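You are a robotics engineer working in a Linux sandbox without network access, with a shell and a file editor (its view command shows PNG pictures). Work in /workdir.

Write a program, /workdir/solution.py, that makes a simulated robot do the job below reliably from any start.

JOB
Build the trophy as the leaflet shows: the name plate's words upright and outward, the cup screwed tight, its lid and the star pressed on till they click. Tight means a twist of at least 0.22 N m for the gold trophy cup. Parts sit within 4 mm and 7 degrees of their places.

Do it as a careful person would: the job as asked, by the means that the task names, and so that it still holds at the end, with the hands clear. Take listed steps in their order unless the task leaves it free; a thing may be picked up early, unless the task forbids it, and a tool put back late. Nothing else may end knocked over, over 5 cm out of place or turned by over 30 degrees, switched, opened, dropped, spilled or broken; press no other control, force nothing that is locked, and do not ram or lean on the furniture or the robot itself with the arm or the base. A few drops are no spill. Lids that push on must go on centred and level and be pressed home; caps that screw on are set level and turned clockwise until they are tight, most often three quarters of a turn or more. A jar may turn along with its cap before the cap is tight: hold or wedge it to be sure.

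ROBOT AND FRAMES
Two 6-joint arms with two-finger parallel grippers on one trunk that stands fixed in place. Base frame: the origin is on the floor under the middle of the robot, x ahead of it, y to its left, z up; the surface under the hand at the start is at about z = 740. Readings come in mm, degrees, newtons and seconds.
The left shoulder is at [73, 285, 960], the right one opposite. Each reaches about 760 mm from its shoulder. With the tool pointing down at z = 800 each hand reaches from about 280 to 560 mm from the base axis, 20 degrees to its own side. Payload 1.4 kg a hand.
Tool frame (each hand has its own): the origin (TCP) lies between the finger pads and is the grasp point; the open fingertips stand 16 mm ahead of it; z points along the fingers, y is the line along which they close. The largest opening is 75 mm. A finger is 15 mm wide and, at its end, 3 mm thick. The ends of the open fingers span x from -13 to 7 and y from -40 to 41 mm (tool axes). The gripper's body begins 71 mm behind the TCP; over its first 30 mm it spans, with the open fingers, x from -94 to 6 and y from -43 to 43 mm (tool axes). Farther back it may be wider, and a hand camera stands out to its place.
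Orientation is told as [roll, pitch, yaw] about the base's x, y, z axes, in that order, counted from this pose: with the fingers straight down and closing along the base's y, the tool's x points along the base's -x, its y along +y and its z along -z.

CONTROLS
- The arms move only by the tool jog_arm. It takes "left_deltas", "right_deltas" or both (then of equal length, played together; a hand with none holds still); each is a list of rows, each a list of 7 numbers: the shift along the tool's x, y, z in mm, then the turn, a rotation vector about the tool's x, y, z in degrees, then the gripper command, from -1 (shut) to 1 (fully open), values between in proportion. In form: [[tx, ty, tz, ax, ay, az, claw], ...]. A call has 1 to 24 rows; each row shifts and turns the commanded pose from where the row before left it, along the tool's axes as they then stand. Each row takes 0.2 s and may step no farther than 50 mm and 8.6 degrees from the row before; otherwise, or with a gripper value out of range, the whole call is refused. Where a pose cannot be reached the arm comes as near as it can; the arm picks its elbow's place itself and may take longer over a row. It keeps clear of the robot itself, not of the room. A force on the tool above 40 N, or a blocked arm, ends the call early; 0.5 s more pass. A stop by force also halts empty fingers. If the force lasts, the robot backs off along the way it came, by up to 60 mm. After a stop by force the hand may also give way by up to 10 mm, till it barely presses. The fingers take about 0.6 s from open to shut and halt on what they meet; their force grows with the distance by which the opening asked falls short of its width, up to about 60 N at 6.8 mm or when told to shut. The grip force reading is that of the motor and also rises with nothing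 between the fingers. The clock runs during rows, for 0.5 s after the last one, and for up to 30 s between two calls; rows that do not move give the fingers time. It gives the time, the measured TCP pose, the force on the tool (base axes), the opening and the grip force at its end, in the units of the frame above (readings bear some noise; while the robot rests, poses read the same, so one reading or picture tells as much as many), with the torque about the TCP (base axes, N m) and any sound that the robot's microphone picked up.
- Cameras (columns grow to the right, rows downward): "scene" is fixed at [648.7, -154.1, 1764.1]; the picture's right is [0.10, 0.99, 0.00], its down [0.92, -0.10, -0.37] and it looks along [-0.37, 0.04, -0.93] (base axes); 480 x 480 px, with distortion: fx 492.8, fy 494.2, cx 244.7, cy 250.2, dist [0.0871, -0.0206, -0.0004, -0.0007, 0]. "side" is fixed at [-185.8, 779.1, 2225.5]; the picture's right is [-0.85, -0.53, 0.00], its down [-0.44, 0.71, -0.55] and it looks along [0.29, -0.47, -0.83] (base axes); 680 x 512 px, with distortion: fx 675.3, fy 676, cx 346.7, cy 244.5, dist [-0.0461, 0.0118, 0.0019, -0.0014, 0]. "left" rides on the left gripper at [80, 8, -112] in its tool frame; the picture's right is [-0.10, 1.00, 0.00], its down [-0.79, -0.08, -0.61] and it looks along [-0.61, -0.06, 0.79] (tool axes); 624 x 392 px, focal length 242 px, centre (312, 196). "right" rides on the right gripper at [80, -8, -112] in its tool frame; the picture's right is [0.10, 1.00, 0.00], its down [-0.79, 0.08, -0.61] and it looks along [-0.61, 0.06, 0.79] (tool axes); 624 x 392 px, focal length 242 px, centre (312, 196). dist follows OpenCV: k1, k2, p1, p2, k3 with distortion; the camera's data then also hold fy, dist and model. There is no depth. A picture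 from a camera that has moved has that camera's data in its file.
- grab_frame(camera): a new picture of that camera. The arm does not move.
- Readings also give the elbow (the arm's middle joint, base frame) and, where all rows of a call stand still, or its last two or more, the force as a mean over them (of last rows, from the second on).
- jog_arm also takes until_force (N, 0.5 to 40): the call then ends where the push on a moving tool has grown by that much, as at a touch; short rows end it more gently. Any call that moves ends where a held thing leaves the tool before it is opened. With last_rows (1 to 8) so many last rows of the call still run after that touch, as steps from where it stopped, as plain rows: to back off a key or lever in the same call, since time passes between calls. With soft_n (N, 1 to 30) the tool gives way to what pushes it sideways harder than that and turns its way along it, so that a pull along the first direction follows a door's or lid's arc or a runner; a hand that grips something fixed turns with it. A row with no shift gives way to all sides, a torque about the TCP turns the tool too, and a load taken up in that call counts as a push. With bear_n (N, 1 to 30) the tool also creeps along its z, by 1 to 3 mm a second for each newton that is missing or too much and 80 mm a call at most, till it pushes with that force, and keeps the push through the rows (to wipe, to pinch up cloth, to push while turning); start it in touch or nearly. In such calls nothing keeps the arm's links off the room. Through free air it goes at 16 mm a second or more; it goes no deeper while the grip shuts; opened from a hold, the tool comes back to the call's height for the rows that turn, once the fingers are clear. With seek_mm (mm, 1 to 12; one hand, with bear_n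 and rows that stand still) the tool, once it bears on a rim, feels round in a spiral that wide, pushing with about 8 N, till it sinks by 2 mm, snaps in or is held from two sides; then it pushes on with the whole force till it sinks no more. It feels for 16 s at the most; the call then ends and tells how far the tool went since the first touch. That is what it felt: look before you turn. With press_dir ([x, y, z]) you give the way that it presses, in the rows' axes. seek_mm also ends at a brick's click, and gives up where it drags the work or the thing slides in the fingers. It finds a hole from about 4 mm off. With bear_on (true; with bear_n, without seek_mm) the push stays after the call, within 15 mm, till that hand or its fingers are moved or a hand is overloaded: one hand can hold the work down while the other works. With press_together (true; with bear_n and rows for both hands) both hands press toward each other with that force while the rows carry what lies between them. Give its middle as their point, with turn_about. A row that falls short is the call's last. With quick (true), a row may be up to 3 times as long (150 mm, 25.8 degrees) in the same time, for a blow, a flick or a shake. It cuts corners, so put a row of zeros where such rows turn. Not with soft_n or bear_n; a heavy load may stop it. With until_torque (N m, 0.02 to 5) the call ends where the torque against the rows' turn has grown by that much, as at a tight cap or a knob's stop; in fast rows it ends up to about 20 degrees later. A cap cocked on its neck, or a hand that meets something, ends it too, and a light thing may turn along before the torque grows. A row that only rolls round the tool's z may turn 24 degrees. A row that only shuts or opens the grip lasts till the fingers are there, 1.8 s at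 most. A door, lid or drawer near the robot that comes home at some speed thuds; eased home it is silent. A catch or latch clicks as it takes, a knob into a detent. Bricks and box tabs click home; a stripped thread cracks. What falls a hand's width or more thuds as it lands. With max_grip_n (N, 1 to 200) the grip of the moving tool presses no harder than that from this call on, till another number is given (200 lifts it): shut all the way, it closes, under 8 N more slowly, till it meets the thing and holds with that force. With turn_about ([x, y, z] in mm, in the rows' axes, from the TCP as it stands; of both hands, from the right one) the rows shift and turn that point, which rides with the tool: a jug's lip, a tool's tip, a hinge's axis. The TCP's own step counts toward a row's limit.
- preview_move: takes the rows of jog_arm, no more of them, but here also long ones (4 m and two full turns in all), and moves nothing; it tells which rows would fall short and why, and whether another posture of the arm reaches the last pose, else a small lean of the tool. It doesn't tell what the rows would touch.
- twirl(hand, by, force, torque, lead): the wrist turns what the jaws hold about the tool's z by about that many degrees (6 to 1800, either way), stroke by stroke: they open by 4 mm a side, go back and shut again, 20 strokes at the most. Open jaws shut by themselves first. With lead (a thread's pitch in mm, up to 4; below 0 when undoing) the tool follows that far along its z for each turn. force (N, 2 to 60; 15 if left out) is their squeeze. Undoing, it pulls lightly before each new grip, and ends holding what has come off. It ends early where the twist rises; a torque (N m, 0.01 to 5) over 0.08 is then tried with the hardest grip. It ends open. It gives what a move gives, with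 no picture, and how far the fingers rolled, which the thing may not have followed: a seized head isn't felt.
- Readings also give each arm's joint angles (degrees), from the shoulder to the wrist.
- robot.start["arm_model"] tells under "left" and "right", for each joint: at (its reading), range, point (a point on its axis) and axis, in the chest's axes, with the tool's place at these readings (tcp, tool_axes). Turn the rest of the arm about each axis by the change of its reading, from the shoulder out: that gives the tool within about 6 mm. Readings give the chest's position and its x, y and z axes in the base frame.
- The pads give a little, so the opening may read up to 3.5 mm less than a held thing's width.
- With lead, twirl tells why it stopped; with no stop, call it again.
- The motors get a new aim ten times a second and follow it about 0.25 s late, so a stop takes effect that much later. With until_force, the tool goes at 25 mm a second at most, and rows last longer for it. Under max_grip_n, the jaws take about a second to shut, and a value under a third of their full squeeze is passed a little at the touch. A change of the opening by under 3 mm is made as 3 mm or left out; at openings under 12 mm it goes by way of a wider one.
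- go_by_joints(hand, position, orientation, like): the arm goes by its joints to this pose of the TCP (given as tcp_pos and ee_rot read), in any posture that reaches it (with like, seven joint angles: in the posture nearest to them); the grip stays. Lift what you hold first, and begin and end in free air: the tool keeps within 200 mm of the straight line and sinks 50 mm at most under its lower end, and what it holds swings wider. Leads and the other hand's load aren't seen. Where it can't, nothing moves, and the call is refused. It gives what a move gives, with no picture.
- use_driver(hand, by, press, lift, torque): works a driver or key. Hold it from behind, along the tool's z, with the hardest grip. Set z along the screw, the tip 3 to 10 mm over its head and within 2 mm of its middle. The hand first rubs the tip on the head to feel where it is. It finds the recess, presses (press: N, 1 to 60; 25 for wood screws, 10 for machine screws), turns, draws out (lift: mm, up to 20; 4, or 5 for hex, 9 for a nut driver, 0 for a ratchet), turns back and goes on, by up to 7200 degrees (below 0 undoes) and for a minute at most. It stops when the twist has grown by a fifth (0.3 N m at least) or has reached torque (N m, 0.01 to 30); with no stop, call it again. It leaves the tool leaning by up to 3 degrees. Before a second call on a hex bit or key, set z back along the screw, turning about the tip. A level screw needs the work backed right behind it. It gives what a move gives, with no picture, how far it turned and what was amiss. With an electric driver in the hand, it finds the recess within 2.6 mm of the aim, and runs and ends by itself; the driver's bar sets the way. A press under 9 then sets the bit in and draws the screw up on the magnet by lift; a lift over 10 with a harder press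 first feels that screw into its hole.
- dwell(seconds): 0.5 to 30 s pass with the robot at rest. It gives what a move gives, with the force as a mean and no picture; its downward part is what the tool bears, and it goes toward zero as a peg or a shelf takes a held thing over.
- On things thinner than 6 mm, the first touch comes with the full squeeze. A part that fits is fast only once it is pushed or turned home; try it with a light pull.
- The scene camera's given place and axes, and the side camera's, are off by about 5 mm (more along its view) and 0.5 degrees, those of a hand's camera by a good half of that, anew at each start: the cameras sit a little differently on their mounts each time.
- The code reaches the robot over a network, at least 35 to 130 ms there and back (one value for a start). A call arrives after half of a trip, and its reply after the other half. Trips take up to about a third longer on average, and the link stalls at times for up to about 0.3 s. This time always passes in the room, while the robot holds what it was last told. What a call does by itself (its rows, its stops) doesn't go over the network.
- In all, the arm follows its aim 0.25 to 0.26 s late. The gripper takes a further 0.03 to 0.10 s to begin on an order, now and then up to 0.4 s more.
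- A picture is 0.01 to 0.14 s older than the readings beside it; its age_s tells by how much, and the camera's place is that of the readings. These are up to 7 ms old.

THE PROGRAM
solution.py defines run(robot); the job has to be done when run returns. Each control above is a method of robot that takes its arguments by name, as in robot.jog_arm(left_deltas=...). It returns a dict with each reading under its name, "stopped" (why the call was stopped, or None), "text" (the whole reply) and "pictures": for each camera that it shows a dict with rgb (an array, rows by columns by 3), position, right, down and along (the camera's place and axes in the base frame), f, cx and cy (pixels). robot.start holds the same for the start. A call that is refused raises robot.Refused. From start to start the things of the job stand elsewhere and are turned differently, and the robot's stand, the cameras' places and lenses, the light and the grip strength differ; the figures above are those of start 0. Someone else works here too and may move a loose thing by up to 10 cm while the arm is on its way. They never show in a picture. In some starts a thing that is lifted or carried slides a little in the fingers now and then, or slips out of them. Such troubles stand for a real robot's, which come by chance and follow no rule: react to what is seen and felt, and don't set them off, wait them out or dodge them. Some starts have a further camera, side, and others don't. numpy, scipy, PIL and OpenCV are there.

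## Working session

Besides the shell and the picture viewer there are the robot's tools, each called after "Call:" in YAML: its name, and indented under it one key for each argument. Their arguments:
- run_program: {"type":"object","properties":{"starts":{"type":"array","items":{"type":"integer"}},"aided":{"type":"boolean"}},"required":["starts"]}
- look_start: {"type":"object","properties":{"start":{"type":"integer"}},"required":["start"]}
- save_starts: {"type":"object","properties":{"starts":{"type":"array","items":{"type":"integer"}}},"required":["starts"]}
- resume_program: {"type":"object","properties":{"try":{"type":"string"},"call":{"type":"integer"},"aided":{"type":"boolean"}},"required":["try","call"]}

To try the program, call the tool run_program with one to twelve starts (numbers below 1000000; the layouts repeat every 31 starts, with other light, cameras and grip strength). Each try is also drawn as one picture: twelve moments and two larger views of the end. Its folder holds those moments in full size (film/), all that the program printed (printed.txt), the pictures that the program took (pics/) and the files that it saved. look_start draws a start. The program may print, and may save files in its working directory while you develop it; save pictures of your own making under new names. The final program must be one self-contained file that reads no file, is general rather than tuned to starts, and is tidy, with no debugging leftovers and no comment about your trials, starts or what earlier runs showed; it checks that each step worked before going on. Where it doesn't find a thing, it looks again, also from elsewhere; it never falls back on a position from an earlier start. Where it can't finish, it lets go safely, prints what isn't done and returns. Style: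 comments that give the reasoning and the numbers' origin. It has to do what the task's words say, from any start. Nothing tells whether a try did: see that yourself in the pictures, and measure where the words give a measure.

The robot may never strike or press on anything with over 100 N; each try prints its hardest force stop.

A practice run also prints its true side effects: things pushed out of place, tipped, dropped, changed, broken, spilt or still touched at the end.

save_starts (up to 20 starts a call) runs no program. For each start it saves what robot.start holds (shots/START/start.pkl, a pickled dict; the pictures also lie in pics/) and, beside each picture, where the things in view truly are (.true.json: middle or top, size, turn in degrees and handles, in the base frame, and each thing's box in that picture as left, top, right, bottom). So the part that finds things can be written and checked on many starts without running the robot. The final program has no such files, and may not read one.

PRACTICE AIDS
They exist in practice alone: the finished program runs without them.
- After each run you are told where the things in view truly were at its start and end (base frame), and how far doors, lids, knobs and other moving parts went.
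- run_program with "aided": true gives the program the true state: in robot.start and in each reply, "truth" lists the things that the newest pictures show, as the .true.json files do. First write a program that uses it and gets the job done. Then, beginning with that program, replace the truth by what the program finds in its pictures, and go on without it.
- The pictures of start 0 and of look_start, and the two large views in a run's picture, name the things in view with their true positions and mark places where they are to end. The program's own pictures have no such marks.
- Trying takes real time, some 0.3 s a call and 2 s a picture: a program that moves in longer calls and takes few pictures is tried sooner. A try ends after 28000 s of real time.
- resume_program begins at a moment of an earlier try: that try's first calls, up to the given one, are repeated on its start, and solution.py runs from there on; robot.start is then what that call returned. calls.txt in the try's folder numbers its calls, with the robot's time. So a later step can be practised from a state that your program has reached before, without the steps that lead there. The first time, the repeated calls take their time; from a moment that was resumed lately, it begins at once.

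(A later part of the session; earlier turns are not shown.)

```bash
cd /workdir; cat src/f_arm.py src/g_room.py
```

```text
# ---------------------------------------------------------------------------------------------
# Moving one arm. Its joints are soft and stick, so moves are worked out joint by joint.
# ---------------------------------------------------------------------------------------------

class Trouble(Exception):
    """A step did not go as it should."""


class Link:
    """The robot and its newest readings."""

    def __init__(self, robot):
        self.robot, self.reply = robot, robot.start

    def call(self, control, **arguments):
        self.reply = getattr(self.robot, control)(**arguments)
        return self.reply


class Arm:
    # Measured per joint: the angle by which it stops short of its aim, the play of its gear
    # to either side, and its stiffness in N m per degree.
    DRAG = np.array([0.24, 0.4, 0.48, 0.5, 0.46, 0.39])
    DRAG_PER_MM = np.array([0, 0.001, 0, 0, 0, 0])      # the shoulder's grows with the reach
    PLAY = np.array([0.13, 0.02, 0, 0, 0.09, 0.05])
    STIFFNESS = np.array([1.4, 1.4, 1.4, 0.175, 0.175, 0.175])
    SCATTER = np.array([0.12, 0.2, 0.2, 0.17, 0.14, 0.14])     # degrees by which its stop varies

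    def __init__(self, link, name):
        self.link, self.name, self.side = link, name, 1 if name == 'left' else -1
        self.rig, self.table_hue = Rig(self.side), None
        self.held, self.hold = None, None       # the thing in the fingers and its pose in the tool frame
        self.grip, self.unsure = None, False    # how it is gripped, and whether that pose is in doubt
        self.claw, self.heard = 1.0, ''
        self.width = 0.0                        # the opening at which the jaws last came to a halt
        self.push = np.zeros(3)                 # force that the tool is to exert, in N
        self.bias, self.play = np.array([0, 0, 1.0, 0, 0, 0]), np.zeros(6)
        self.command = self.motors

    def read(self, key):
        return np.array(self.link.reply[f'{self.name}_{key}'], float)

    @property
    def motors(self):
        rotation = Rotation.from_euler('xyz', self.read('ee_rot'), degrees=True).as_rotvec(degrees=True)
        return solve_joints(self.side, shift(self.read('tcp_pos')) @ twist(rotation) @ DOWN)

    @property
    def q(self):
        return self.motors + self.play

    @property
    def pose(self):
        return self.rig.tool(self.q)

    @property
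    def opening(self):
        return float(self.read('opening'))

    @property
    def force(self):
        return np.array(self.link.reply.get(f'{self.name}_mean force', self.read('contact_force')), float)

    def resync(self):
        """Rows count from the commanded pose, which can't be read: this sets it to the present one."""
        self.command, self.push = self.motors, np.zeros(3)
        try:
            self.link.call('go_by_joints', hand=self.name, position=self.read('tcp_pos').tolist(),
                           orientation=self.read('ee_rot').tolist(), like=self.read('joint angles').tolist())
        except self.link.robot.Refused:
            pass

    def rows(self, commands):
        """The jog rows that lead through these joint commands, within a row's 50 mm and 8.6 degrees."""
        rows = []
        for a, b in zip([self.command, *commands], commands):
            step = inverse(chain(self.side, a)[0]) @ chain(self.side, b)[0]
            poses = chain(self.side, np.linspace(a, b, int(max(norm(place(step)) / 42, norm(rotvec(step)) / 7.5)) + 2))[0]
            steps = inverse(poses[:-1]) @ poses[1:]
            rows += np.c_[place(steps), rotvec(steps), np.full(len(steps), self.claw)].tolist()
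        return rows

    def send(self, commands, rest=1, **options):
        rows = self.rows(commands) + [[0, 0, 0, 0, 0, 0, self.claw]] * rest
        self.command = commands[-1] if len(commands) else self.command
        for first in range(0, len(rows), 24):
            before = self.motors
            reply = self.link.call('jog_arm', **{f'{self.name}_deltas': rows[first:first + 24]}, **options)
            self.play = np.clip(self.play - (self.motors - before), -self.PLAY, self.PLAY)
            self.heard += str(reply.get('heard') or '')
            short = [key for key in reply if key.startswith(self.name) and 'out of reach' in key]
            if reply['stopped'] or short:
                self.resync()
                raise Trouble(f'the {self.name} arm stopped: {reply["stopped"] or short[0]}')

    def jacobian(self, q, point=(0, 0, 0)):
        """Shift of a point of the tool frame (mm) and turn of the tool (degrees) for a degree of each joint."""
        tool, places, axes = chain(self.side, q + self.rig.errors[:6])
        return np.c_[np.radians(np.cross(axes, carry(tool, point) - places)), axes].T

    def follow(self, path, free=True, rest=1):
        """Leads the joints through these angles, each aimed past its goal by its drag.

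        In free air, part of what is left of the error goes into the tool's bias for the next moves.
        """
        start, last, motors = self.q, self.q, self.motors
        way, commands = np.zeros(6), []
        for q in path:
            moves = abs(q - last) > 0.1
            way, last = np.where(moves, np.sign(q - last), way), np.where(moves, q, last)
            J = self.jacobian(q)
            aim = last + (self.DRAG + self.DRAG_PER_MM * np.degrees(norm(J[:2, 0])) + self.PLAY) * way
            # A force is made by aiming each joint off by its share of the torque, so the tool stays put.
            trim = np.degrees(J[:3].T) / 1000 @ self.push / self.STIFFNESS
            trim += np.linalg.solve(J.T @ J + 0.1 * np.eye(6), J.T @ self.bias)
            commands.append(np.where(way, aim, motors) + trim)
        self.send(commands, rest)
        if free:
            self.bias += 0.25 * J @ (np.clip(last - self.q, -0.8, 0.8) * (abs(self.q - start) > 0.2))

    def swing(self, corners, pace):
        """Goes through the joint angles in corners, starting and ending gently; pace in mm a row."""
        corners = np.vstack([self.q, corners])
        tools = chain(self.side, corners)[0]
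        lengths = np.maximum(norm(np.diff(place(tools), axis=0), axis=1), 5 * abs(np.diff(corners, axis=0)).max(1))
        along = np.r_[0, np.cumsum(lengths + 1e-3)]
        stations = along[-1] * (1 - np.cos(np.linspace(0, np.pi, int(1.5 * along[-1] / pace) + 3)[1:])) / 2
        self.follow(np.array([np.interp(stations, along, column) for column in corners.T]).T)

    def line(self, *goals, pace=15, free=True):
        """Moves the tool straight to a goal pose; of several, at once to the first and then on through the rest."""
        corners, poses = goals if len(goals) > 1 else [self.pose, *goals], []
        for a, b in zip(corners, corners[1:]):
            count = int(max(norm(place(b) - place(a)), 2 * norm(rotvec(b @ inverse(a)))) / pace) + 1
            poses += [between(a, b, k / count) for k in range(1, count + 1)]
        path = self.rig.joints(np.array([*goals[:-1][:1], *poses]))
        if leeway(path).min() < -1:
            raise Trouble(f'the {self.name} arm cannot reach that far')
        self.follow(path, free)

    def nudge(self, goal, point=None, pace=3, free=True, weights=(1, 1, 1, 0.6, 0.6, 0.3)):
        """A small move that brings a point of the tool frame where the goal pose puts it.

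        Each joint that moves adds its scatter, so the set of joints is taken that promises the
        least error; weights count it in mm and degrees. Tells whether any move was worth making.
        """
        pose, point = self.pose, np.zeros(3) if point is None else point
        wanted = np.r_[carry(goal, point) - carry(pose, point), rotvec(goal @ inverse(pose))] * weights
        J = self.jacobian(self.q, point) * np.array(weights)[:, None]
        # Elbow and wrist stop less surely as the arm straightens.
        scatter = self.SCATTER * (1 + np.array([0, 0, 1, 1, 0, 0]) * (max(80 - self.q[2], 0) / 30) ** 2)
        options = []
        for used in itertools.product((0, 1), repeat=6):
            step = np.linalg.lstsq(J * used, wanted, rcond=None)[0]
            if (abs(step) > 0.11).sum() == sum(used) and leeway(self.q + step) > min(0, leeway(self.q)) - 0.5:
                options.append((norm(J @ step - wanted) ** 2 + norm(J * used * scatter) ** 2, step))
        step = min(options, key=lambda option: option[0])[1]
        if abs(step).max() < 0.1:
            return False
        self.follow(np.linspace(self.q, self.q + step, int(norm(wanted[:3]) / pace) + 2)[1:], free)
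        return True

    def settle(self, goal, point=None, tries=3, **options):
        """Gets as near to the goal pose as the joints' friction allows."""
        if norm(place(goal) - place(self.pose)) > 12 or norm(rotvec(goal @ inverse(self.pose))) > 4:
            self.line(goal)
        for _ in range(tries):
            if not self.nudge(goal, point, **options):
                break

    def press(self, newtons):
        """Bears down with that force, where the tool is."""
        self.push = -newtons * Z
        self.follow([self.q], free=False, rest=3)

    def open(self, width):
        self.claw = float(np.clip(width / 37.5 - 1, -1, 1))
        self.held, self.hold, self.unsure = None, None, False
        self.send([], 2)

    def shut(self, newtons):
        # A joint that is still aimed past its goal would creep on at the jaws' jolt.
        self.follow([self.q], free=False, rest=0)
        self.claw = -1.0
        self.send([], 3, max_grip_n=newtons)
        self.width = self.opening
        return self.width

    def look(self):
        """A picture from the hand's camera, posed in the base frame, with the hand's own cover marked."""
        view = View(self.link.robot.grab_frame(camera=self.name)['pictures'][self.name], self.table_hue)
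        view.reading, view.pose = self.q, self.rig.camera(self.q)
        return self.covered(view)

    def covered(self, view):
        view.cover = (fingers(self.opening, 1) + PALM).moved(view.pose @ inverse(self.rig.mount))
        view.paint(view.cover, view.labels, colour=UNSEEN)
        return view


# ---------------------------------------------------------------------------------------------
# Free space, and ways through it.
# ---------------------------------------------------------------------------------------------

SHELF = np.array([158.0, 0, 865])                # the upper front edge of the robot's own shelf, from its pictures


def hand_spheres(side, opening):
    """Centres (tool frame) and radii of spheres that wrap the fingers, body, wrist and camera."""
    half = np.array(Finger(FINGER).corners)
    half = np.vstack([*half, *(half[:-1] + half[1:]) / 2]) + [0, opening / 2, 0]
    spheres = [(*p, 0) for p in np.vstack([half, half * [1, -1, 1]])]
    spheres += [(x, y, -80, 26) for x in (-72, -40, -10) for y in (-36, 0, 36)]
    spheres += [(-44, 0, -125, 36), (-44, 0, -165, 36), (80, 8 * side, -112, 24), (35, 0, -118, 14)]
    return np.array(spheres, float)


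def cylinder_gap(points, x, y, radius, top):
    out, up = np.hypot(points[..., 0] - x, points[..., 1] - y) - radius, points[..., 2] - top
    return np.hypot(np.maximum(out, 0), np.maximum(up, 0)) + np.minimum(np.maximum(out, up), 0)


def facing(side, point, tilt, yaw=0.0):
    """A tool pose at the point: leaning away from the arm by tilt, then turned about the vertical."""
    return shift(point) @ turn(Z, heading(point - shoulder(side)) + yaw) @ turn(Y, -np.asarray(tilt)) @ DOWN


def polar(side, bearing, radius, z):
    return carry(turn(Z, bearing), radius * X) + shoulder(side) * [1, 1, 0] + z * Z


class Room:
    """Where the table lies, and what stands on or behind it."""

    CELL, CORNER, CELLS = 10.0, np.array([0.0, -900.0]), (110, 180)     # a grid over the arms' reach

    def __init__(self):
        self.posts = {}                         # name -> [(x, y, radius, top)]
        self.centres = np.moveaxis(np.indices(self.CELLS), 0, -1) * self.CELL + self.CORNER
        self.walls = self.boards = np.full(self.CELLS, 999.0)
        self.table = np.zeros(self.CELLS)

    def lookup(self, grid, points):
        cells = np.clip((points[..., :2] - self.CORNER) / self.CELL + 0.5, 0, np.array(self.CELLS) - 1).astype(int)
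        return grid[cells[..., 0], cells[..., 1]]

    def chart(self, views):
        """Table top is what shows green in at least two pictures; what rises behind it is in the way."""
        points, votes = np.dstack([self.centres, np.full(self.CELLS, TABLE)]), np.zeros(self.CELLS)
        for view in views:
            uv = view.pixels(points)
            green = cv2.erode((view.labels == GREEN).astype(np.uint8), np.ones((3, 3)))
            votes += cv2.remap(green, uv.astype(np.float32), None, cv2.INTER_NEAREST) * view.shows(uv)
        for x, y, radius, _ in itertools.chain(*self.posts.values()):
            votes[norm(self.centres - [x, y], axis=2) < radius + 15] = 2
        disc = cv2.getStructuringElement(cv2.MORPH_ELLIPSE, (13, 13))       # fills in what the parts hide
        table = cv2.morphologyEx((votes >= 2).astype(np.uint8), cv2.MORPH_OPEN, np.ones((3, 3)))
        patches = cv2.connectedComponents(cv2.morphologyEx(table, cv2.MORPH_CLOSE, disc))[1]
        table = (patches == np.bincount(patches[patches > 0]).argmax()).astype(np.uint8)
        # Walls may stand anywhere round the table but between it and the robot; what stands within its outline is lower.
        robot = ((np.array([[0, -520], [0, 520]]) - self.CORNER) / self.CELL).astype(np.int32)[:, None, ::-1]
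        within, free = (cv2.fillConvexPoly(np.zeros_like(table), cv2.convexHull(points), 1)
                        for points in (cv2.findNonZero(table), np.vstack([cv2.findNonZero(table), robot])))
        behind = (table == 0) & np.any([self.lookup(cv2.erode(table, np.ones((5, 5))), u * self.centres)
                                        for u in np.linspace(0.2, 1, 30)], axis=0)
        within = cv2.erode(within, np.ones((5, 5))) > 0

        def distance(blocked):
            inner, outer = (cv2.distanceTransform(m.astype(np.uint8), cv2.DIST_L2, 5) for m in (blocked, ~blocked))
            return self.CELL * np.minimum(outer - inner, 99)

        self.walls, self.boards, self.table = (distance(blocked) for blocked in (behind & ~within | (free == 0), behind & within, table == 0))

    def gap(self, points, skip=()):
        """Distance of points from the walls, the leaflet and all things but those in skip."""
        height = points[..., 2] - TABLE
        # The leaflet stands on the table, 265 mm high, and leans back by a third of that.
        gap = np.minimum(self.lookup(self.walls, points),
                         np.maximum(self.lookup(self.boards, points) + 0.3 * height, height - 275))
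        for name, posts in self.posts.items():
            for post in posts if name not in skip else ():
                gap = np.minimum(gap, cylinder_gap(points, *post))
        return gap

    def body(self, arm, q, opening, load=None):
        """Spheres (centres for each posture, radii) of an arm with its hand and load."""
        spheres = hand_spheres(arm.side, opening)
        if load is not None:
            spheres = np.vstack([spheres, np.c_[load, np.zeros(len(load))]])
        tool, places, _ = chain(arm.side, q + arm.rig.errors[:6])
        hand = spheres[:, :3] @ np.swapaxes(tool[..., :3, :3], -1, -2) + place(tool)[..., None, :]
        links = [places[..., k, :] * (1 - u) + places[..., k + 1, :] * u for k in (1, 2) for u in (0.25, 0.5, 0.75, 1)]
        centres = np.concatenate([hand, np.stack(links, -2)], -2) + arm.rig.errors[6:9]
        return centres, np.r_[spheres[:, 3], [40] * len(links)]

    def clearance(self, arm, q, opening, load=None, skip=(), floor=True):
        """The least gap round the arm for each posture in q. Without floor, fingers and load may touch the table."""
        q = np.nan_to_num(q)
        centres, radii = self.body(arm, q, opening, load)
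        gap = np.minimum(self.gap(centres, skip), np.where(floor | (radii > 0), centres[..., 2] - TABLE, 999))
        gap[..., :-8] = np.minimum(gap, self.own_gap(arm, q, centres))[..., :-8]
        if 'other arm' not in skip:
            theirs, their_radii = self.body(arm.other, arm.other.q, arm.other.opening)
            for centre, radius in [*zip(theirs[-21::2], their_radii[-21::2]), (place(arm.other.pose), 10)]:
                gap = np.minimum(gap, norm(centres - centre, axis=-1) - radius - 25)
        return (gap - radii).min(-1)

    @staticmethod
    def own_gap(arm, q, centres):
        """Distance from the robot's shelf and shoulders, both where they are and where its controller keeps off them."""
        drawn = (chain(arm.side, q)[0] @ inverse(arm.rig.tool(q)))[..., None, :3, :]
        points = np.array([centres, (drawn[..., :3] @ centres[..., None])[..., 0] + drawn[..., 3]])
        return np.min([np.maximum(points[..., 0] - SHELF[0], points[..., 2] - SHELF[2]),
                       *(cylinder_gap(points, *shoulder(side)[:2], 60, 1000) for side in (1, -1))], axis=(0, 1))

    def route(self, arm, goal, load=None):
        """Joint-space corners of the shortest of some ways to the goal that keeps 25 mm clear."""
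        start, side = arm.q, arm.side
        stations = [(radius, z, tilt) for z, tilt in ((880, 0), (880, 30), (960, 10), (1020, 20), (1100, 35), (1180, 50))
                    for radius in (260, 340, 420, 500)]
        bends = arm.rig.joints(np.array([facing(side, polar(side, 0, r, z), tilt) for r, z, tilt in stations]))
        ways = [[goal]]
        for bend in bends[leeway(bends) > 3]:
            a, m, b = (np.r_[q[0], bend[1:4], q[4:]] for q in (start, (start + goal) / 2, goal))
            level = [np.r_[q[0], bend[1:]] for q in (start, goal)]
            ways += [[a, goal], [m, goal], [b, goal], [a, b, goal], [*level, goal]]
        # Beside something tall, the hand has to go straight up first or come straight down.
        lifts = arm.rig.joints(shift(np.outer([60, 120, 180], Z)) @ arm.rig.tool(np.array([start, goal]))[:, None])
        up, down = (q[leeway(q) > 3] for q in lifts)
        ways += [[*first, *way[:-1], *last[::-1], goal] for way in ways for first, last in ((up, ()), ((), down), (up, down))]

        def dense(way):
            corners = np.vstack([start, way])
            return np.vstack([np.linspace(p, q, int(abs(q - p).max() / 2.5) + 2) for p, q in zip(corners, corners[1:])])

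        best = (-np.inf, None)
        for way in sorted(ways, key=lambda way: norm(np.diff([start, *way], axis=0) * [2, 1, 1, 0.6, 0.6, 0.3], axis=1).sum()):
            path = dense(way)
            gaps = self.clearance(arm, path, arm.opening, load)
            travelled = np.r_[0, np.cumsum(norm(np.diff(place(chain(side, path)[0]), axis=0), axis=1))]
            # Near its ends a way can't be asked to keep much clearer than the ends themselves.
            needed = np.minimum(25, np.minimum(gaps[0] + 0.15 * travelled, gaps[-1] + 0.15 * (travelled[-1] - travelled)) - 4)
            best = max(best, ((gaps - needed).min(), way), key=lambda option: option[0])
            if best[0] >= 0:
                break
        if best[0] < -15:
            raise Trouble(f'there is no clear way for the {arm.name} arm')
        return best[1]
```

```bash
cd /workdir; cat src/h_bench.py
```

```text
# ---------------------------------------------------------------------------------------------
# The bench: what is known of the things on it, and how to look at them.
# ---------------------------------------------------------------------------------------------

# Each part's pose in the finished trophy, from the leaflet and the parts' heights.
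SEATS = {'plate': shift(0, -46.6, 5), 'drum': shift(0, 0, 30), 'dish': shift(0, 0, 48), 'column': shift(0, 0, 52),
         'top': shift(0, 0, 116), 'stem': shift(0, 0, 132), 'cup': shift(0, 0, 160), 'lid': shift(0, 0, 212),
         'star': shift(0, 0, 234)}

# Viewpoints for measuring an arm: bearing from the line to the parts, radius, height, tilt, swing, roll.
# They stay above the rod (z = 909) and bring every joint into play.
SURVEY = [(0, 250, 1000, 0, 0, 0), (22, 360, 965, 5, 0, -10), (28, 300, 970, 0, 0, -60), (15, 340, 980, 15, -30, -25),
          (0, 420, 965, 22, 0, 0), (-15, 340, 980, 15, 30, 25), (-25, 330, 970, 0, 0, 60), (-20, 370, 965, 5, 0, 10),
          (-8, 400, 965, 12, -15, 80), (8, 400, 965, 12, 15, -80), (0, 330, 1060, 20, 0, 0)]
# Viewpoints for finding things again: a few first, then more.
OVERVIEWS = [[(0, 300, 980, 5, 0, 0), (20, 380, 965, 15, 0, 0), (-20, 380, 965, 15, 0, 0)],
             [(45, 280, 980, 0, 0, 0), (0, 200, 1000, -10, 0, 0), (-45, 280, 980, 0, 0, 0), (0, 460, 965, 30, 0, 0)]]


class Bench:
    def __init__(self, robot):
        self.link = Link(robot)
        self.arms = [Arm(self.link, 'left'), Arm(self.link, 'right')]
        self.arms[0].other, self.arms[1].other = self.arms[::-1]
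        self.room = Room()
        self.lost_at = 400 * X                  # where a thing last left the fingers unbidden
        self.poses, self.built = {}, {}         # poses of the loose things, and of the parts on the base in its frame
        self.clicked = set()                    # the parts that were heard to click home

    def model(self, name):
        if name == 'base':
            return sum((MODELS[part].moved(seat) for part, seat in self.built.items()), MODELS['base'])
        return MODELS[name]

    def top(self, name):
        return carry(self.poses[name], self.model(name).points)[:, 2].max()

    def note(self, name, pose):
        """Records where a thing now stands (None: nowhere), for finding it and for keeping clear of it."""
        posts = self.room.posts
        for key in (name, 'rod') if name == 'base' else (name,):
            self.poses.pop(key, None)
            posts.pop(key, None)
        if pose is None:
            return
        self.poses[name] = pose
        if name == 'base':
            stack = max([0] + [seat[2, 3] + MODELS[part].points[:, 2].max() for part, seat in self.built.items()])
            posts[name] = [(*carry(pose, [x, y, 0])[:2], 34, TABLE + 41) for x in (-22, 22) for y in (-25, 22)]
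            posts['rod'] = [(*pose[:2, 3], 10, TABLE + ROD_TIP), (*pose[:2, 3], 29, TABLE + stack)]
        elif name in ('stand', 'plate'):
            length, radius = (58, 24) if name == 'stand' else (24, 10)
            posts[name] = [(*carry(pose, MODELS[name].middle + x * X)[:2], radius, self.top(name))
                           for x in np.linspace(-length, length, 5)]
        else:
            middle = carry(pose, MODELS[name].middle)[:2]
            posts[name] = [(*middle, norm(carry(pose, MODELS[name].points)[:, :2] - middle, axis=1).max(), self.top(name))]

    def load(self, arm):
        """Some points on the held thing, in the tool frame."""
        if arm.held:
            points = self.model(arm.held).points
            return carry(arm.hold, points[::len(points) // 60 + 1])

    def travel(self, arm, goal):
        q = arm.rig.joints(goal)
        if leeway(q) < 0:
            raise Trouble(f'the {arm.name} arm cannot reach that far')
        arm.swing(self.room.route(arm, q, self.load(arm)), 22 if arm.held else 36)

    def park(self, arm):
        """Takes an arm high and to its own side, out of the other's way."""
        home = facing(arm.side, polar(arm.side, 22 * arm.side, 270, 1070), 25)
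        if norm(place(arm.pose) - place(home)) > 25:
            self.travel(arm, home)

    def visit(self, arm, goal):
        """Goes to a viewpoint and yields its picture, unless there is no way."""
        try:
            self.travel(arm, goal)
        except Trouble as trouble:
            print(f'A viewpoint is left out: {trouble}.')
        else:
            yield self.observe(arm)

    def tour(self, arm, target, viewpoints):
        """Pictures of the table round the target from the viewpoints, raised where they aren't free."""
        for bearing, radius, z, tilt, swing, roll in viewpoints:
            for higher in range(0, 150, 25):
                point = polar(arm.side, heading(target - shoulder(arm.side)) + bearing, radius - higher / 2, z + higher)
                goal = facing(arm.side, point, tilt + higher / 10) @ turn(X, -swing) @ turn(Z, -roll)
                q = arm.rig.joints(goal)
                if leeway(q) > 2 and self.room.clearance(arm, q, arm.opening, self.load(arm)) > 20:
                    yield from self.visit(arm, goal)
                    break

    def circle_round(self, arm, point):
        """Pictures of a point from up to four sides, past what stands over it."""
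        eyes = np.vstack([circle(radius, z, 24) for radius in (140, 190) for z in (260, 310)])
        wrists = (turn(Y, -np.array([0, 15, 30]))[:, None] @ DOWN @ turn(Z, np.arange(-90, 91, 30))).reshape(-1, 4, 4)
        toward = heading(point - shoulder(arm.side))
        tools = shift(point) @ turn(Z, toward) @ shift(eyes)[:, None] @ wrists @ shift(-place(arm.rig.mount))
        x, y, z = np.moveaxis(place(inverse(tools @ arm.rig.mount) @ shift(point)), -1, 0)
        q = arm.rig.joints(tools)
        # The fingers cover the lower half of the picture.
        able = (abs(x / z) < 0.8) & (abs(y / z + 0.28) < 0.2) & (leeway(q) > 3)
        able &= self.room.clearance(arm, q, arm.opening, self.load(arm)) > 25
        for bearing in (90, 180, 270, 0):
            off = abs(wrap(heading(eyes.T) - bearing))[:, None]
            cost = np.where(able & (off < 45), off / 30 + abs(q[..., 5]) / 60 + abs(x / z) + z / 100, np.inf)
            if cost.min() < np.inf:
                yield from self.visit(arm, tools[np.unravel_index(cost.argmin(), cost.shape)])

    def survey(self):
        """Finds the kit, and measures both arms against it."""
        for arm in self.arms:
            arm.resync()
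            arm.open(75)
        # Until the things are known, nothing may sweep lower than the rod's tip.
        self.room.posts['unknown'] = [(450, 0, 600, TABLE + ROD_TIP)]
        for arm in self.arms:
            self.park(arm)
        scene = View(self.link.robot.grab_frame(camera='scene')['pictures']['scene'])
        marks = scene.on_level(small_blobs(scene), TABLE + 12)
        marks = marks[(marks[:, 0] > 180) & (norm(marks[:, :2], axis=1) < 850)]
        if len(marks) < 3:
            raise Trouble('the parts are not in view')
        surveys = {}
        for arm in self.arms:
            views = surveys[arm.rig] = list(self.tour(arm, np.median(marks, 0), SURVEY))
            self.park(arm)
            arm.table_hue = np.median([view.table_hue for view in views], 0)
            arm.rig.measure_mount(views[::2])
            for view in views:
                arm.covered(view)
            align_roughly(arm.rig, views, marks)
        views = [view.posed(rig.camera(view.reading)) for rig in surveys for view in surveys[rig]]
        poses = identify({name: sum((sightings(view, name, MODELS[name]) for view in views), []) for name in KIT})
        calibrate(surveys, poses)
        del self.room.posts['unknown']
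        self.enter(poses)
        self.room.chart([scene] + [view.posed(rig.camera(view.reading)) for rig in surveys for view in surveys[rig]])
        if len(poses) < len(KIT):
            self.take_stock()

    def enter(self, poses):
        for name, pose in poses.items():
            if name == 'rack':
                self.note('plate', pose @ PLATE_IN_STAND)
            self.note('stand' if name == 'rack' else name, pose)

    def lookouts(self, doubtful):
        """Tours that may show the things in the list, which shrinks meanwhile: (arm, target, viewpoints)."""
        for viewpoints, rank in ((OVERVIEWS[0], 0), (OVERVIEWS[0], 1), (OVERVIEWS[1], 0), (OVERVIEWS[1], 1)):
            done = []
            for name in list(doubtful):
                target = place(self.poses[name]) if name in self.poses else self.lost_at
                arm = sorted(self.arms, key=lambda arm: norm(target - shoulder(arm.side)) + 400 * bool(arm.held))[rank]
                bearing = heading(target - shoulder(arm.side))
                if name in doubtful and not any(other is arm and abs(bearing - earlier) < 25 for other, earlier in done):
                    done.append((arm, bearing))
                    yield arm, target, viewpoints

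    def take_stock(self):
        """Looks round, from more and more places, till every loose thing is accounted for."""
        settled = [*self.built, *(arm.held for arm in self.arms)]
        doubtful = [name for name in ('base', *SEATS, 'stand') if name not in settled]
        seen, views = {}, []
        # A thing that has been moved may be anywhere within 100 mm of where it was.
        self.room.posts['unknown'] = [(x, y, radius + 100, top) for name in (*doubtful, 'rod')
                                      for x, y, radius, top in self.room.posts.get(name, ())]
        try:
            for arm, target, viewpoints in self.lookouts(doubtful):
                self.park(arm.other)
                for view in self.tour(arm, target, viewpoints):
                    views.append(view)
                    doubtful[:] = [name for name in doubtful if not self.confirm(view, name)]
                    if not doubtful:
                        return
                racked = {'stand', 'plate'} <= set(doubtful) and ('plate' in self.poses) == ('stand' in self.poses)
                sought = [name for name in doubtful if not (racked and name in ('stand', 'plate'))] + ['rack'] * racked
                for name, view in itertools.product(sought, views):
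                    if (name, view) not in seen:
                        seen[name, view] = sightings(view, name, self.model(name))
                found = identify({name: sum((seen[name, view] for view in views), []) for name in sought},
                                 [carry(T, MODELS[name].middle)[:2] for name, T in self.poses.items() if name not in doubtful])
                print('    stock', doubtful, {n: place(T) for n, T in found.items()})  #DBG
                self.enter(found)
                found = [*found, *['stand', 'plate'] * ('rack' in found)]
                doubtful[:] = [name for name in doubtful if name not in found]
        finally:
            del self.room.posts['unknown']
        if set(doubtful) - {'stand'}:
            raise Trouble(f'not to be found: {", ".join(doubtful)}')

    def confirm(self, view, name):
        """Whether a picture shows a thing where it was noted or, if it is astray, on its seat in the trophy."""
        if name in self.poses:
            return self.sight(view, name) is not None
        due = next(part for part in SEATS if part not in self.built)
        if name != due or 'base' not in self.poses or not self.seated(view, name, self.seat(name)):
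            return False
        if name in ('lid', 'star') and name not in self.clicked:
            self.note(name, self.poses['base'] @ self.seat(name))
        else:
            self.build(name, self.seat(name))
        return True

    @staticmethod
    def seat(name):
        """Where a part comes to rest when it is put on; the cup then stands on its thread."""
        return shift(THREAD * (name == 'cup') * Z) @ SEATS[name]

    def build(self, name, seat):
        self.built[name] = seat
        self.note(name, None)
        self.note('base', self.poses['base'])

    def seated(self, view, name, seat):
        """Whether a picture shows the part on that seat, within the 4 mm that are allowed."""
        model, whole = MODELS[name], copy.copy(view)
        whole.cover = view.cover + model.moved(self.poses['base'] @ seat)
        base = self.sight(whole, 'base')
        base = self.poses['base'] if base is None else base
        trophy = self.model('base')
        fit = view.fit(model, base @ seat, (0.7, 0.7, 4, 0.5, 0.5, 0.5), 6, trophy.moved(base))
        # Edges that the trophy has without the part prove nothing: the lid's rim looks like the cup's.
        anyway = view.pixels(carry(base, view.contour(trophy, base, view.cover)[:, :3]))
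        weights = fit.weights * (cdist(fit.pixels, anyway).min(1, initial=99) > 3)
        support = weights @ fit.agreement / (weights.sum() + 8)
        print('    seated', name, round(fit.support, 2), round(support, 2), round(weights.sum()), round(merit(view, model, fit), 2), place(inverse(base @ seat) @ fit.pose))  #DBG
        return support > 0.5 and merit(view, model, fit) > 0.2 and abs(place(inverse(base @ seat) @ fit.pose)[2] - 1) < 4

    def observe(self, arm):
        """Takes a picture, and measures in it how the held thing sits in the fingers."""
        view = arm.look()
        if arm.held:
            fit = self.fit_held(arm, view.posed(arm.rig.mount))
            print('    hold', arm.held, round(fit.support, 2), place(fit.pose) - place(arm.hold), rotvec(fit.pose @ inverse(arm.hold)), arm.opening)  #DBG
            if fit.support > (0.25 if arm.held == 'base' else 0.4):
                arm.hold = fit.pose
            else:
                arm.unsure = True
            held = self.model(arm.held).moved(view.pose @ inverse(arm.rig.mount) @ arm.hold)
            view.cover += held
            view.paint(held, view.labels, colour=UNSEEN)
        return view

    def fit_held(self, arm, view):
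        """The jaws centre a thing, but it may slide down the pads and swivel between them."""
        model, pads = self.model(arm.held), arm.grip.pads
        turns = {'base': (0.2, 0.4, 0.2), 'plate': (0.2, 0.4, 0.2), 'star': (3, 2, 3)}.get(arm.held, (0.2, 2, 0.2))
        fit = view.fit(model, arm.hold, (2, 1.5, 1.5, *turns), 8, pivot=pads)
        # The plate is seen face on, where a swivel hardly spoils the fit; so others are always tried.
        if arm.held == 'base' or fit.support > 0.6 and arm.held != 'plate':
            return fit
        down = -arm.pose[2, :3] * [1, 0, 1]
        guesses = [shift(slide * down) @ about(carry(arm.hold, pads), turn(Y, degrees)) @ arm.hold
                   for slide in ((0,) if fit.support > 0.6 else (0, 8, 16, 24)) for degrees in (0, 10, -10, 20, -20, 32, -32, 45, -45)]
        other = max((view.fit(model, guess, (2, 1.5, 1.5, turns[0], 5, turns[2]), 8, pivot=pads) for guess in guesses),
                    key=lambda other: merit(view, model, other))
        change = other.pose @ inverse(fit.pose)
        print('    other', round(fit.support, 2), round(other.support, 2), rotvec(change), carry(other.pose, pads) - carry(fit.pose, pads))  #DBG
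        moved = abs(rotvec(change)[1]) > 6 or norm(carry(other.pose, pads) - carry(fit.pose, pads)) > 4
        return other if moved and other.support > fit.support + 0.05 else fit

    def sight(self, view, name):
        """The pose that a picture gives a thing near its noted place, or None if it isn't there."""
        model, guess, company = self.model(name), self.poses[name], (name,)
        if name == 'plate' and guess[2, 2] > 0.9:
            model, company = MODELS['rack'].moved(inverse(PLATE_IN_STAND)), ('plate', 'stand')
        others = sum((self.model(other).moved(T) for other, T in self.poses.items()
                      if other not in company and norm(place(T) - place(guess)) < 170), Model())
        spin = 0.02 if name in ROUND and abs(guess[2, 2]) > 0.99 else 8
        for reach in (12, 30):
            fit = view.fit(model, guess, (10, 10, 1.5, 0.15, 0.15, spin), reach, others)
            print('    sight', name, round(fit.support, 2), round(merit(view, model, fit), 2), place(fit.pose) - place(guess), rotvec(fit.pose @ inverse(guess)))  #DBG
            if merit(view, model, fit) > 0.5 and norm(place(fit.pose) - place(guess)) < 22:
                self.note(name, at([*fit.pose[:2, 3], guess[2, 3]], turn(Z, rotvec(fit.pose @ inverse(guess))[2]) @ guess))
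                return fit.pose
        return None

    def read_heading(self, arm):
        """Finds afresh which way the trophy faces. Only its foot tells: the rest looks alike from all sides."""
        foot = MODELS['base'] + MODELS['plate'].moved(SEATS['plate'])
        stack = Model(*self.model('base').pieces[len(foot.pieces):])
        headings, evidence, base = np.arange(0, 360, 0.5), [], self.poses['base']
        self.park(arm.other)
        for view in self.circle_round(arm, place(base)):
            found = max((view.fit(stack, base, (10, 10, 1.5, 0.15, 0.15, 0.02), reach) for reach in (10, 25)), key=lambda fit: fit.support)
            print('    stack', round(found.support, 2), place(found.pose) - place(base))  #DBG
            if found.support > 0.5:
                base = at([*found.pose[:2, 3], TABLE], base)
                fits = [view.fit(foot, found.pose @ turn(Z, a), (2, 2, 1.5, 0.15, 0.15, 8), 0, stack.moved(found.pose))
                        for a in range(0, 360, 10)]
                # By chance, marble and shadows bear out about 0.3 of the edges.
                evidence.append(np.max([max(fit.weights @ (fit.agreement - 0.3), 0) *
                                        np.exp(-(wrap(headings - heading(fit.pose[:3, 0])) / 4) ** 2) for fit in fits], 0))
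                print('    foot', [(round(float(headings[k])), round(evidence[-1][k])) for k in range(720) if evidence[-1][k] > max(1, evidence[-1][k - 1], evidence[-1][(k + 1) % 720])])  #DBG
        if not evidence:
            raise Trouble('the base is not where it was')
        self.note('base', shift(place(base)) @ turn(Z, headings[np.sum(evidence, 0).argmax()]))
        print('  heading', wrap(heading(self.poses['base'][:3, 0]))); tr(self, 'base')  #DBG

    def locate(self, arm, name):
        """A thing's pose, from a fresh picture."""
        view = self.observe(arm)
        if arm.unsure:
            raise Trouble(f'the {arm.held} is not in the fingers as it should be')
        pose = self.sight(view, name)
        if pose is None:
            raise Trouble(f'the {name} is not where it was')
        if name == 'base' and 'cup' in self.built:
            # A camera that is a degree askew sees foot and rim 4 mm out of line, and the rim is what counts.
            head = sum((MODELS[part].moved(self.built[part]) for part in ('cup', 'lid') if part in self.built), Model())
            fit = max((view.fit(head, pose, (3, 3, 1, 0.15, 0.15, 0.02), reach) for reach in (0, 9)), key=lambda fit: fit.support)
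            print('    head', round(fit.support, 2), place(fit.pose) - place(pose))  #DBG
            pose = fit.pose if fit.support > 0.55 else pose
        return pose
```

```bash
cd /workdir; cat src/i_hands.py src/z_run.py build.py x7.py ed.py
```

```text
# ---------------------------------------------------------------------------------------------
# Fetching things and setting them down.
# ---------------------------------------------------------------------------------------------

ANY_WAY = np.arange(0, 360, 15)


class Grip:
    """How the pads meet a part.

    height: on the z axis of a frame in the part. ahead: of the TCP. width: of the part there.
    squeeze: in N. floor: the fingertips' least height. spins, leans: the tool's turns about
    that axis and from it. price: counts against this grip in planning.
    """

    def __init__(self, height, ahead, width, squeeze, floor, spins=ANY_WAY, leans=np.arange(0, 360, 5), frame=np.eye(4), price=0):
        self.width, self.squeeze, self.floor, self.frame, self.price = width, squeeze, floor, frame, price
        self.pads = carry(frame, height * Z)
        pad = shift(0.45 * ahead - 4, 0, ahead)         # on the finger's slanting middle line
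        tools = frame @ shift(height * Z) @ turn(Z, spins)[:, None] @ turn(Y, -np.array(leans)) @ DOWN @ inverse(pad)
        self.tools = tools.reshape(-1, 4, 4)

    def tools_for(self, pose):
        """The tool's poses on a part at that pose, with the jaws closing level and the fingers pointing down."""
        tools, frame = pose @ self.tools, pose @ self.frame
        tools = tools[(abs(tools[..., 2, 1]) < 0.06) & (tools[..., 2, 2] < -0.45)]
        floor = frame[2, 3] + self.floor if frame[2, 2] > 0.9 else TABLE - 1.5
        return shift(np.maximum(floor - fingertip_height(tools), 0)[:, None] * Z) @ tools


def across_star(x, y, spin, width):
    """A grip on the lying star, at that place from its middle."""
    return Grip(5, 9, width, 25, -1.5, [spin, spin + 180], frame=inverse(STAR_LYING) @ shift(x, y, 0))


# The plate is best held by its ends, where the camera sees its face; its leans keep the hand off the rod.
# The star's grips: to put it in, to hold it out by its lower points, and four more to move it.
GRIPS = {'base': [Grip(125, 0, 6, 60, 60)],
         'plate': [Grip(33, 9, 62, 50, 27, [90], np.arange(40, 120, 5)),
                   Grip(33, 9, 2, 50, 27, [0, 180], np.r_[-50:-10:5, 60], price=10)],
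         'drum': [Grip(9, 9, 55.7, 40, 1)],
         'dish': [Grip(4, 10, 53.6, 40, -1.5)],
         'column': [Grip(60, 0, 39.1, 30, 20)],
         'top': [Grip(10, 9, 47.7, 40, 1)],
         'stem': [Grip(26, 4, 24, 40, 6)],
         'cup': [Grip(54, 2, 55.2, 40, 20)],
         'lid': [Grip(26, 8, 15.8, 40, 19)],
         'star': [Grip(35.9, 5, 36.1, 60, 0, [90], [22]), across_star(0, 16, 90, 22.3), across_star(0, -5.8, 90, 36.1),
                  across_star(0, 5.6, 0, 49), across_star(3.5, 4.9, 54, 36.1), across_star(-3.5, 4.9, -54, 36.1)]}
FINGERTIP = np.array([[x, 0, FINGER[-1][0], 1] for x in FINGER[-1][1:3]])
BASE_WEIGHT = 8.0                               # N, as the arm felt it

# A way to move a thing: the arm, its grip, the tool's pose in the thing's frame, and where to.
Plan = namedtuple('Plan', 'cost arm grip tool target')


def fingertip_height(tools):
    return (tools[..., 2, :] @ FINGERTIP.T).min(-1)


def backed(tools, top):
    """The tool poses drawn back along their own axes, till the fingertips are 22 mm over that height."""
    length = np.clip((top + 22 - fingertip_height(tools)) / np.maximum(-tools[..., 2, 2], 0.1), 35, 110)
    return tools @ shift(-length[..., None] * Z)


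def all_ways(spots, rest=np.eye(4)):
    """Poses on these spots, in every heading."""
    return (shift(spots)[:, None] @ turn(Z, ANY_WAY) @ rest).reshape(-1, 4, 4)


class Handler(Bench):
    def strain(self, arm, stages, opening, skip):
        """How awkward it is to lead the tool through these stages (each an array of poses); inf if it can't."""
        q = arm.rig.joints(np.array(stages))
        spare = leeway(q).min(0)
        cost = np.full(len(spare), np.inf)
        q, spare, able = q[:, spare > 1.5], spare[spare > 1.5], spare > 1.5
        if able.any():
            gap = self.room.clearance(arm, q, opening, skip=(*skip, 'other arm'), floor=False).min(0)
            cost[able] = (np.maximum(14 - spare, 0) / 5) ** 2 + ((q[0, :, 4] - 90) / 30) ** 2 + (q[0, :, 5] / 80) ** 2 + \
                np.where(gap > 1, (np.maximum(15 - gap, 0) / 7) ** 2, np.inf)
            # The robot's shelf shouldn't come between the camera and what the fingers hold.
            eye, aim = (place(np.array(stages)[:, able] @ T) for T in (arm.rig.mount, shift(25 * Z)))
            share = np.clip((eye - SHELF)[..., 2] / np.maximum(eye - aim, 1)[..., 2], 0, 1)
            cost[able] += (np.maximum(SHELF[0] + 20 - (eye[..., 0] + share * (aim - eye)[..., 0]).min(0), 0) / 8) ** 2
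        return cost

    @staticmethod
    def company(name):
        """The obstacles that a hand has to come near in taking a thing."""
        return {'base': ('base', 'rod'), 'plate': ('plate', 'stand')}.get(name, (name,))

    def grasps(self, name, arms, grips):
        """For each arm and grip: the tool's poses in the thing's frame, and how awkward each is to take."""
        for arm, grip in itertools.product(arms, grips):
            if arm.held == name and arm.grip is grip:
                yield arm, grip, inverse(arm.hold)[None], np.zeros(1)
            elif name in self.poses and not arm.held and len(tools := grip.tools_for(self.poses[name])):
                stages = [tools, backed(tools, self.top(name)), shift(20 * Z) @ tools]
                taking = grip.price + self.strain(arm, stages, min(grip.width + 24, 75), self.company(name))
                yield arm, grip, inverse(self.poses[name]) @ tools[taking < np.inf], taking[taking < np.inf]

    def plan(self, name, targets, prices=0.0, rises=(0, 30), skip=(), lean=60, grasps=None):
        """The easiest way to take a thing and bring it to one of the target poses, each with its price.

        rises: the heights over a target through which it has to pass. lean: the most that the tool
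        may lean from the vertical there. Returns None if there is no way.
        """
        best = Plan(np.inf, *[None] * 4)
        for arm, grip, tools, taking in self.grasps(name, self.arms, GRIPS[name]) if grasps is None else grasps:
            leans = np.degrees(np.arccos(np.clip(-targets[:, 2, :3] @ tools[:, :3, 2].T, -1, 1)))
            # A first sieve: the wrist can't be farther from the shoulder than the arm is long.
            spans = cdist(place(inverse(targets) @ shift(shoulder(arm.side))), place(tools @ shift(-44, 0, -240)))
            least = np.where((leans <= lean + 1) & (spans < 545), np.reshape(prices, (-1, 1)) + taking + (leans / 25) ** 2, np.inf)
            order = np.argsort(least, axis=None)
            for first in range(0, min(len(order), 40000), 500):
                m, n = np.unravel_index(order[first:first + 500], least.shape)
                if least[m[0], n[0]] >= best.cost:
                    break
                ends = targets[m] @ tools[n]
                stages = [shift(rise * Z) @ ends for rise in rises] + [shift(rises[0] * Z) @ ends @ shift(-50 * Z)]
                cost = least[m, n] + self.strain(arm, stages, min(grip.width + 24, 75), (*self.company(name), *skip))
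                k = cost.argmin()
                if cost[k] < best.cost:
                    best = Plan(cost[k], arm, grip, tools[n[k]], targets[m[k]])
        return best if best.arm else None

    def close_on(self, arm, name, grip, pose, goal):
        """Shuts the jaws on a thing at that pose, with the tool at the goal."""
        if norm(place(arm.pose) - place(goal)) > 2.5:
            arm.nudge(goal, free=False)
        width = arm.shut(grip.squeeze)
        print('    shut', name, width, place(arm.pose) - place(goal), rotvec(arm.pose @ inverse(goal)))  #DBG
        # The pads give by up to 3.5 mm.
        if not max(grip.width - 4.5, 0.5) < width < grip.width + 2.5:
            self.let_go(arm, carry(pose, self.model(name).points)[:, 2].max())
            raise Trouble(f'the fingers did not close on the {name} as they should')
        hold = inverse(arm.pose) @ pose
        arm.held, arm.grip, arm.hold = name, grip, shift(-carry(hold, grip.pads)[1] * Y) @ hold

    def fetch(self, name, plan):
        """Looks at the thing from close by, takes it, and lifts it clear."""
        arm = plan.arm
        self.park(arm.other)
        if arm.held == name:
            return
        arm.open(plan.grip.width + 24)
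        self.travel(arm, backed(self.poses[name] @ plan.tool, self.top(name)))
        pose = self.locate(arm, name)
        goal = pose @ plan.tool
        arm.settle(backed(goal, self.top(name)), tries=1)
        # The last mm go straight down: fingertips that meet the table stay where they meet it.
        near = shift(8 * Z) @ goal @ shift(-5 * Z)
        arm.line(near)
        arm.settle(near, tries=2)
        arm.line(near, shift(5 * Z) @ goal, goal, pace=3, free=False)
        self.close_on(arm, name, plan.grip, pose, goal)
        self.note(name, None)
        self.lost_at = place(pose)
        arm.push = BASE_WEIGHT * Z * (name == 'base')
        arm.line(shift(20 * Z) @ arm.pose, pace=6)
        self.observe(arm)

    def withdraw(self, arm, goal):
        """Moves the tool straight toward a pose, as far as the arm reaches and keeps off the robot itself."""
        poses = np.array([between(arm.pose, goal, part) for part in np.linspace(0, 1, 11)])
        q = arm.rig.joints(poses)
        centres, radii = self.room.body(arm, np.nan_to_num(q), arm.opening)
        gap = (self.room.own_gap(arm, np.nan_to_num(q), centres) - radii)[:, :-8].min(1)
        reached = np.cumprod((leeway(q) > min(leeway(arm.q) - 0.5, 1)) & (gap > min(gap[0] - 1, 3))).sum()
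        if reached > 1:
            arm.line(poses[reached - 1])

    def let_go(self, arm, top):
        """Opens the fingers and draws them back till they are over that height."""
        arm.open(arm.opening + 20)
        self.withdraw(arm, backed(arm.pose, top))
        if fingertip_height(arm.pose) < top + 10:
            self.withdraw(arm, shift((top + 20 - fingertip_height(arm.pose)) * Z) @ arm.pose)

    def set_down(self, arm, target):
        name = arm.held
        self.travel(arm, shift(25 * Z) @ target @ inverse(arm.hold))
        self.observe(arm)
        goal = target @ inverse(arm.hold)
        arm.settle(shift(8 * Z) @ goal, tries=1)
        arm.line(shift(-2 * Z) @ goal, pace=3, free=False)
        if arm.push.any():
            arm.press(0)
        if name == 'star':
            target = shift(*carry(target, MODELS[name].middle)[:2], TABLE) @ turn(Z, heading(target[:3, 2]) + 90) @ STAR_LYING
        self.note(name, target)
        self.let_go(arm, self.top(name))
        self.locate(arm, name)

    def free_spots(self, name, radius):
        """Places on the table with room for a thing of that radius, and the room to spare at each."""
        spots = np.dstack([self.room.centres, np.full(Room.CELLS, TABLE)])[::2, ::2].reshape(-1, 3)
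        skip = (name, 'rod') if name == 'base' else (name,)
        spare = np.minimum(self.room.gap(spots, skip), 3 * (self.room.lookup(self.room.table, spots) - radius) + radius) - radius
        return spots[spare > 15], spare[spare > 15]

    def put_away(self, arm):
        """Sets the held thing down on the nearest free spot."""
        name = arm.held
        spots, spare = self.free_spots(name, 66 if name == 'base' else 32)
        prices = norm((spots - place(arm.pose))[:, :2], axis=1) / 50 + (np.maximum(60 - spare, 0) / 20) ** 2
        self.lay(name, spots, prices)

    def lay(self, name, spots, prices):
        """Moves a thing to the best of these spots."""
        rest = resting(name)
        if any(arm.held and arm.grip is GRIPS['star'][0] for arm in self.arms):
            # Held along its axis, the star is stood on its peg at a slant, from which it sinks flat.
            rest = shift(0, STAR_MIDDLE, 3) @ turn(X, 52) @ turn(Z, 180)
        self.move(name, all_ways(spots, rest), np.repeat(prices, len(ANY_WAY)))

    def move(self, name, targets, prices=0.0):
        plan = self.plan(name, targets, prices)
        if plan is None:
            raise Trouble(f'there is no way to move the {name}')
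        print('  move', name, plan.arm.name, round(plan.cost, 1), place(plan.target), heading(plan.target[:3, 0]), angle(plan.tool[:3, 2], -Z))  #DBG
        self.fetch(name, plan)
        self.set_down(plan.arm, plan.target)

    def retreat(self, arm):
        """Takes a hand up out of harm's way, with what it still holds."""
        arm.resync()
        if arm.held and abs(arm.opening - arm.width) > min(0.5 * arm.width, 5):
            self.lost_at = place(arm.pose)
            arm.open(75)
        if arm.held == 'base':
            arm.push = BASE_WEIGHT * Z
            return self.put_away(arm)
        if not arm.held and arm.claw < 1:
            self.let_go(arm, TABLE)
        lowest = carry(arm.pose, self.load(arm))[:, 2].min() if arm.held else fingertip_height(arm.pose)
        over = self.top('base') if norm((place(arm.pose) - place(self.poses.get('base', DOWN)))[:2]) < 60 else TABLE + ROD_TIP
        if lowest < over + 20:
            self.withdraw(arm, shift((over + 25 - lowest) * Z) @ arm.pose)
        if not arm.held:
            arm.open(75)

    def recover(self):
        """After a mishap: finds out afresh where everything is."""
        for arm in self.arms:
            self.retreat(arm)
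        self.take_stock()
        for arm in self.arms:
            if arm.unsure and arm.held != 'plate':
                self.put_away(arm)
            arm.unsure = False


def run(robot):
    job = Job(robot)
    steps = job.steps()
    try:
        while steps:
            job.attempt(*steps[0][1:])
            print(f'Done: {steps.pop(0)[0]}.')
    except Trouble as trouble:
        print(f'Giving up, {trouble}. Not done: {"; ".join(step[0] for step in steps)}.')
    finally:
        job.stand_clear()
# build.py EXPERIMENT [RUN CALL] [NAME=VALUE ...] -> dev solution ; build.py final
import sys,glob,pickle,re
src=''.join(open(f).read() for f in sorted(glob.glob('/workdir/src/[a-y]_*.py')))
opts=[a for a in sys.argv if '=' in a]; argv=[a for a in sys.argv if '=' not in a]
if argv[1]=='final':
    src=''.join(l for l in (src+open('/workdir/src/z_run.py').read()).splitlines(True) if not l.rstrip().endswith('#DBG'))
else:
    st=pickle.dumps(pickle.load(open(f'/workdir/runs/{argv[2]}/log.pkl','rb'))['states'][int(argv[3])]) if len(argv)>2 else None
    src+=open('/workdir/devhook.py').read()+f'RESUME={st!r}\nSTOP=RECOVER=None\n'+''.join(o+'\n' for o in opts)+open(argv[1]).read()
compile(src,'solution.py','exec'); open('/workdir/solution.py','w').write(src)
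def experiment(b):
    done={'kit found':bool(RESUME),'base within reach':'drum' in b.built,'cup screwed tight':'cup' in b.built and b.built['cup'][2,3]<161}
    try:
        if RESUME and RECOVER: b.recover()
        for what,*step in b.steps():
            if done.get(what) or step[0] in b.built: continue
            b.attempt(*step); mark(what)
            if what=='kit found': compare(b.poses)
            if what==STOP: return
        print('ALL DONE')
    finally:
        if not STOP: b.stand_clear(); tr(b,'base','plate','cup','lid','star')
class Ed:
    def __init__(s,f): s.f='/workdir/src/'+f if '/' not in f else f; s.s=open(s.f).read()
    def save(s): open(s.f,'w').write(s.s)
    def sub(s,a,b):
        assert s.s.count(a)==1,(a,s.s.count(a)); s.s=s.s.replace(a,b); s.save()
    def span(s,a,b,new):
        i=s.s.index(a); j=s.s.index(b,i) if b else len(s.s); s.s=s.s[:i]+new+s.s[j:]; s.save()
```

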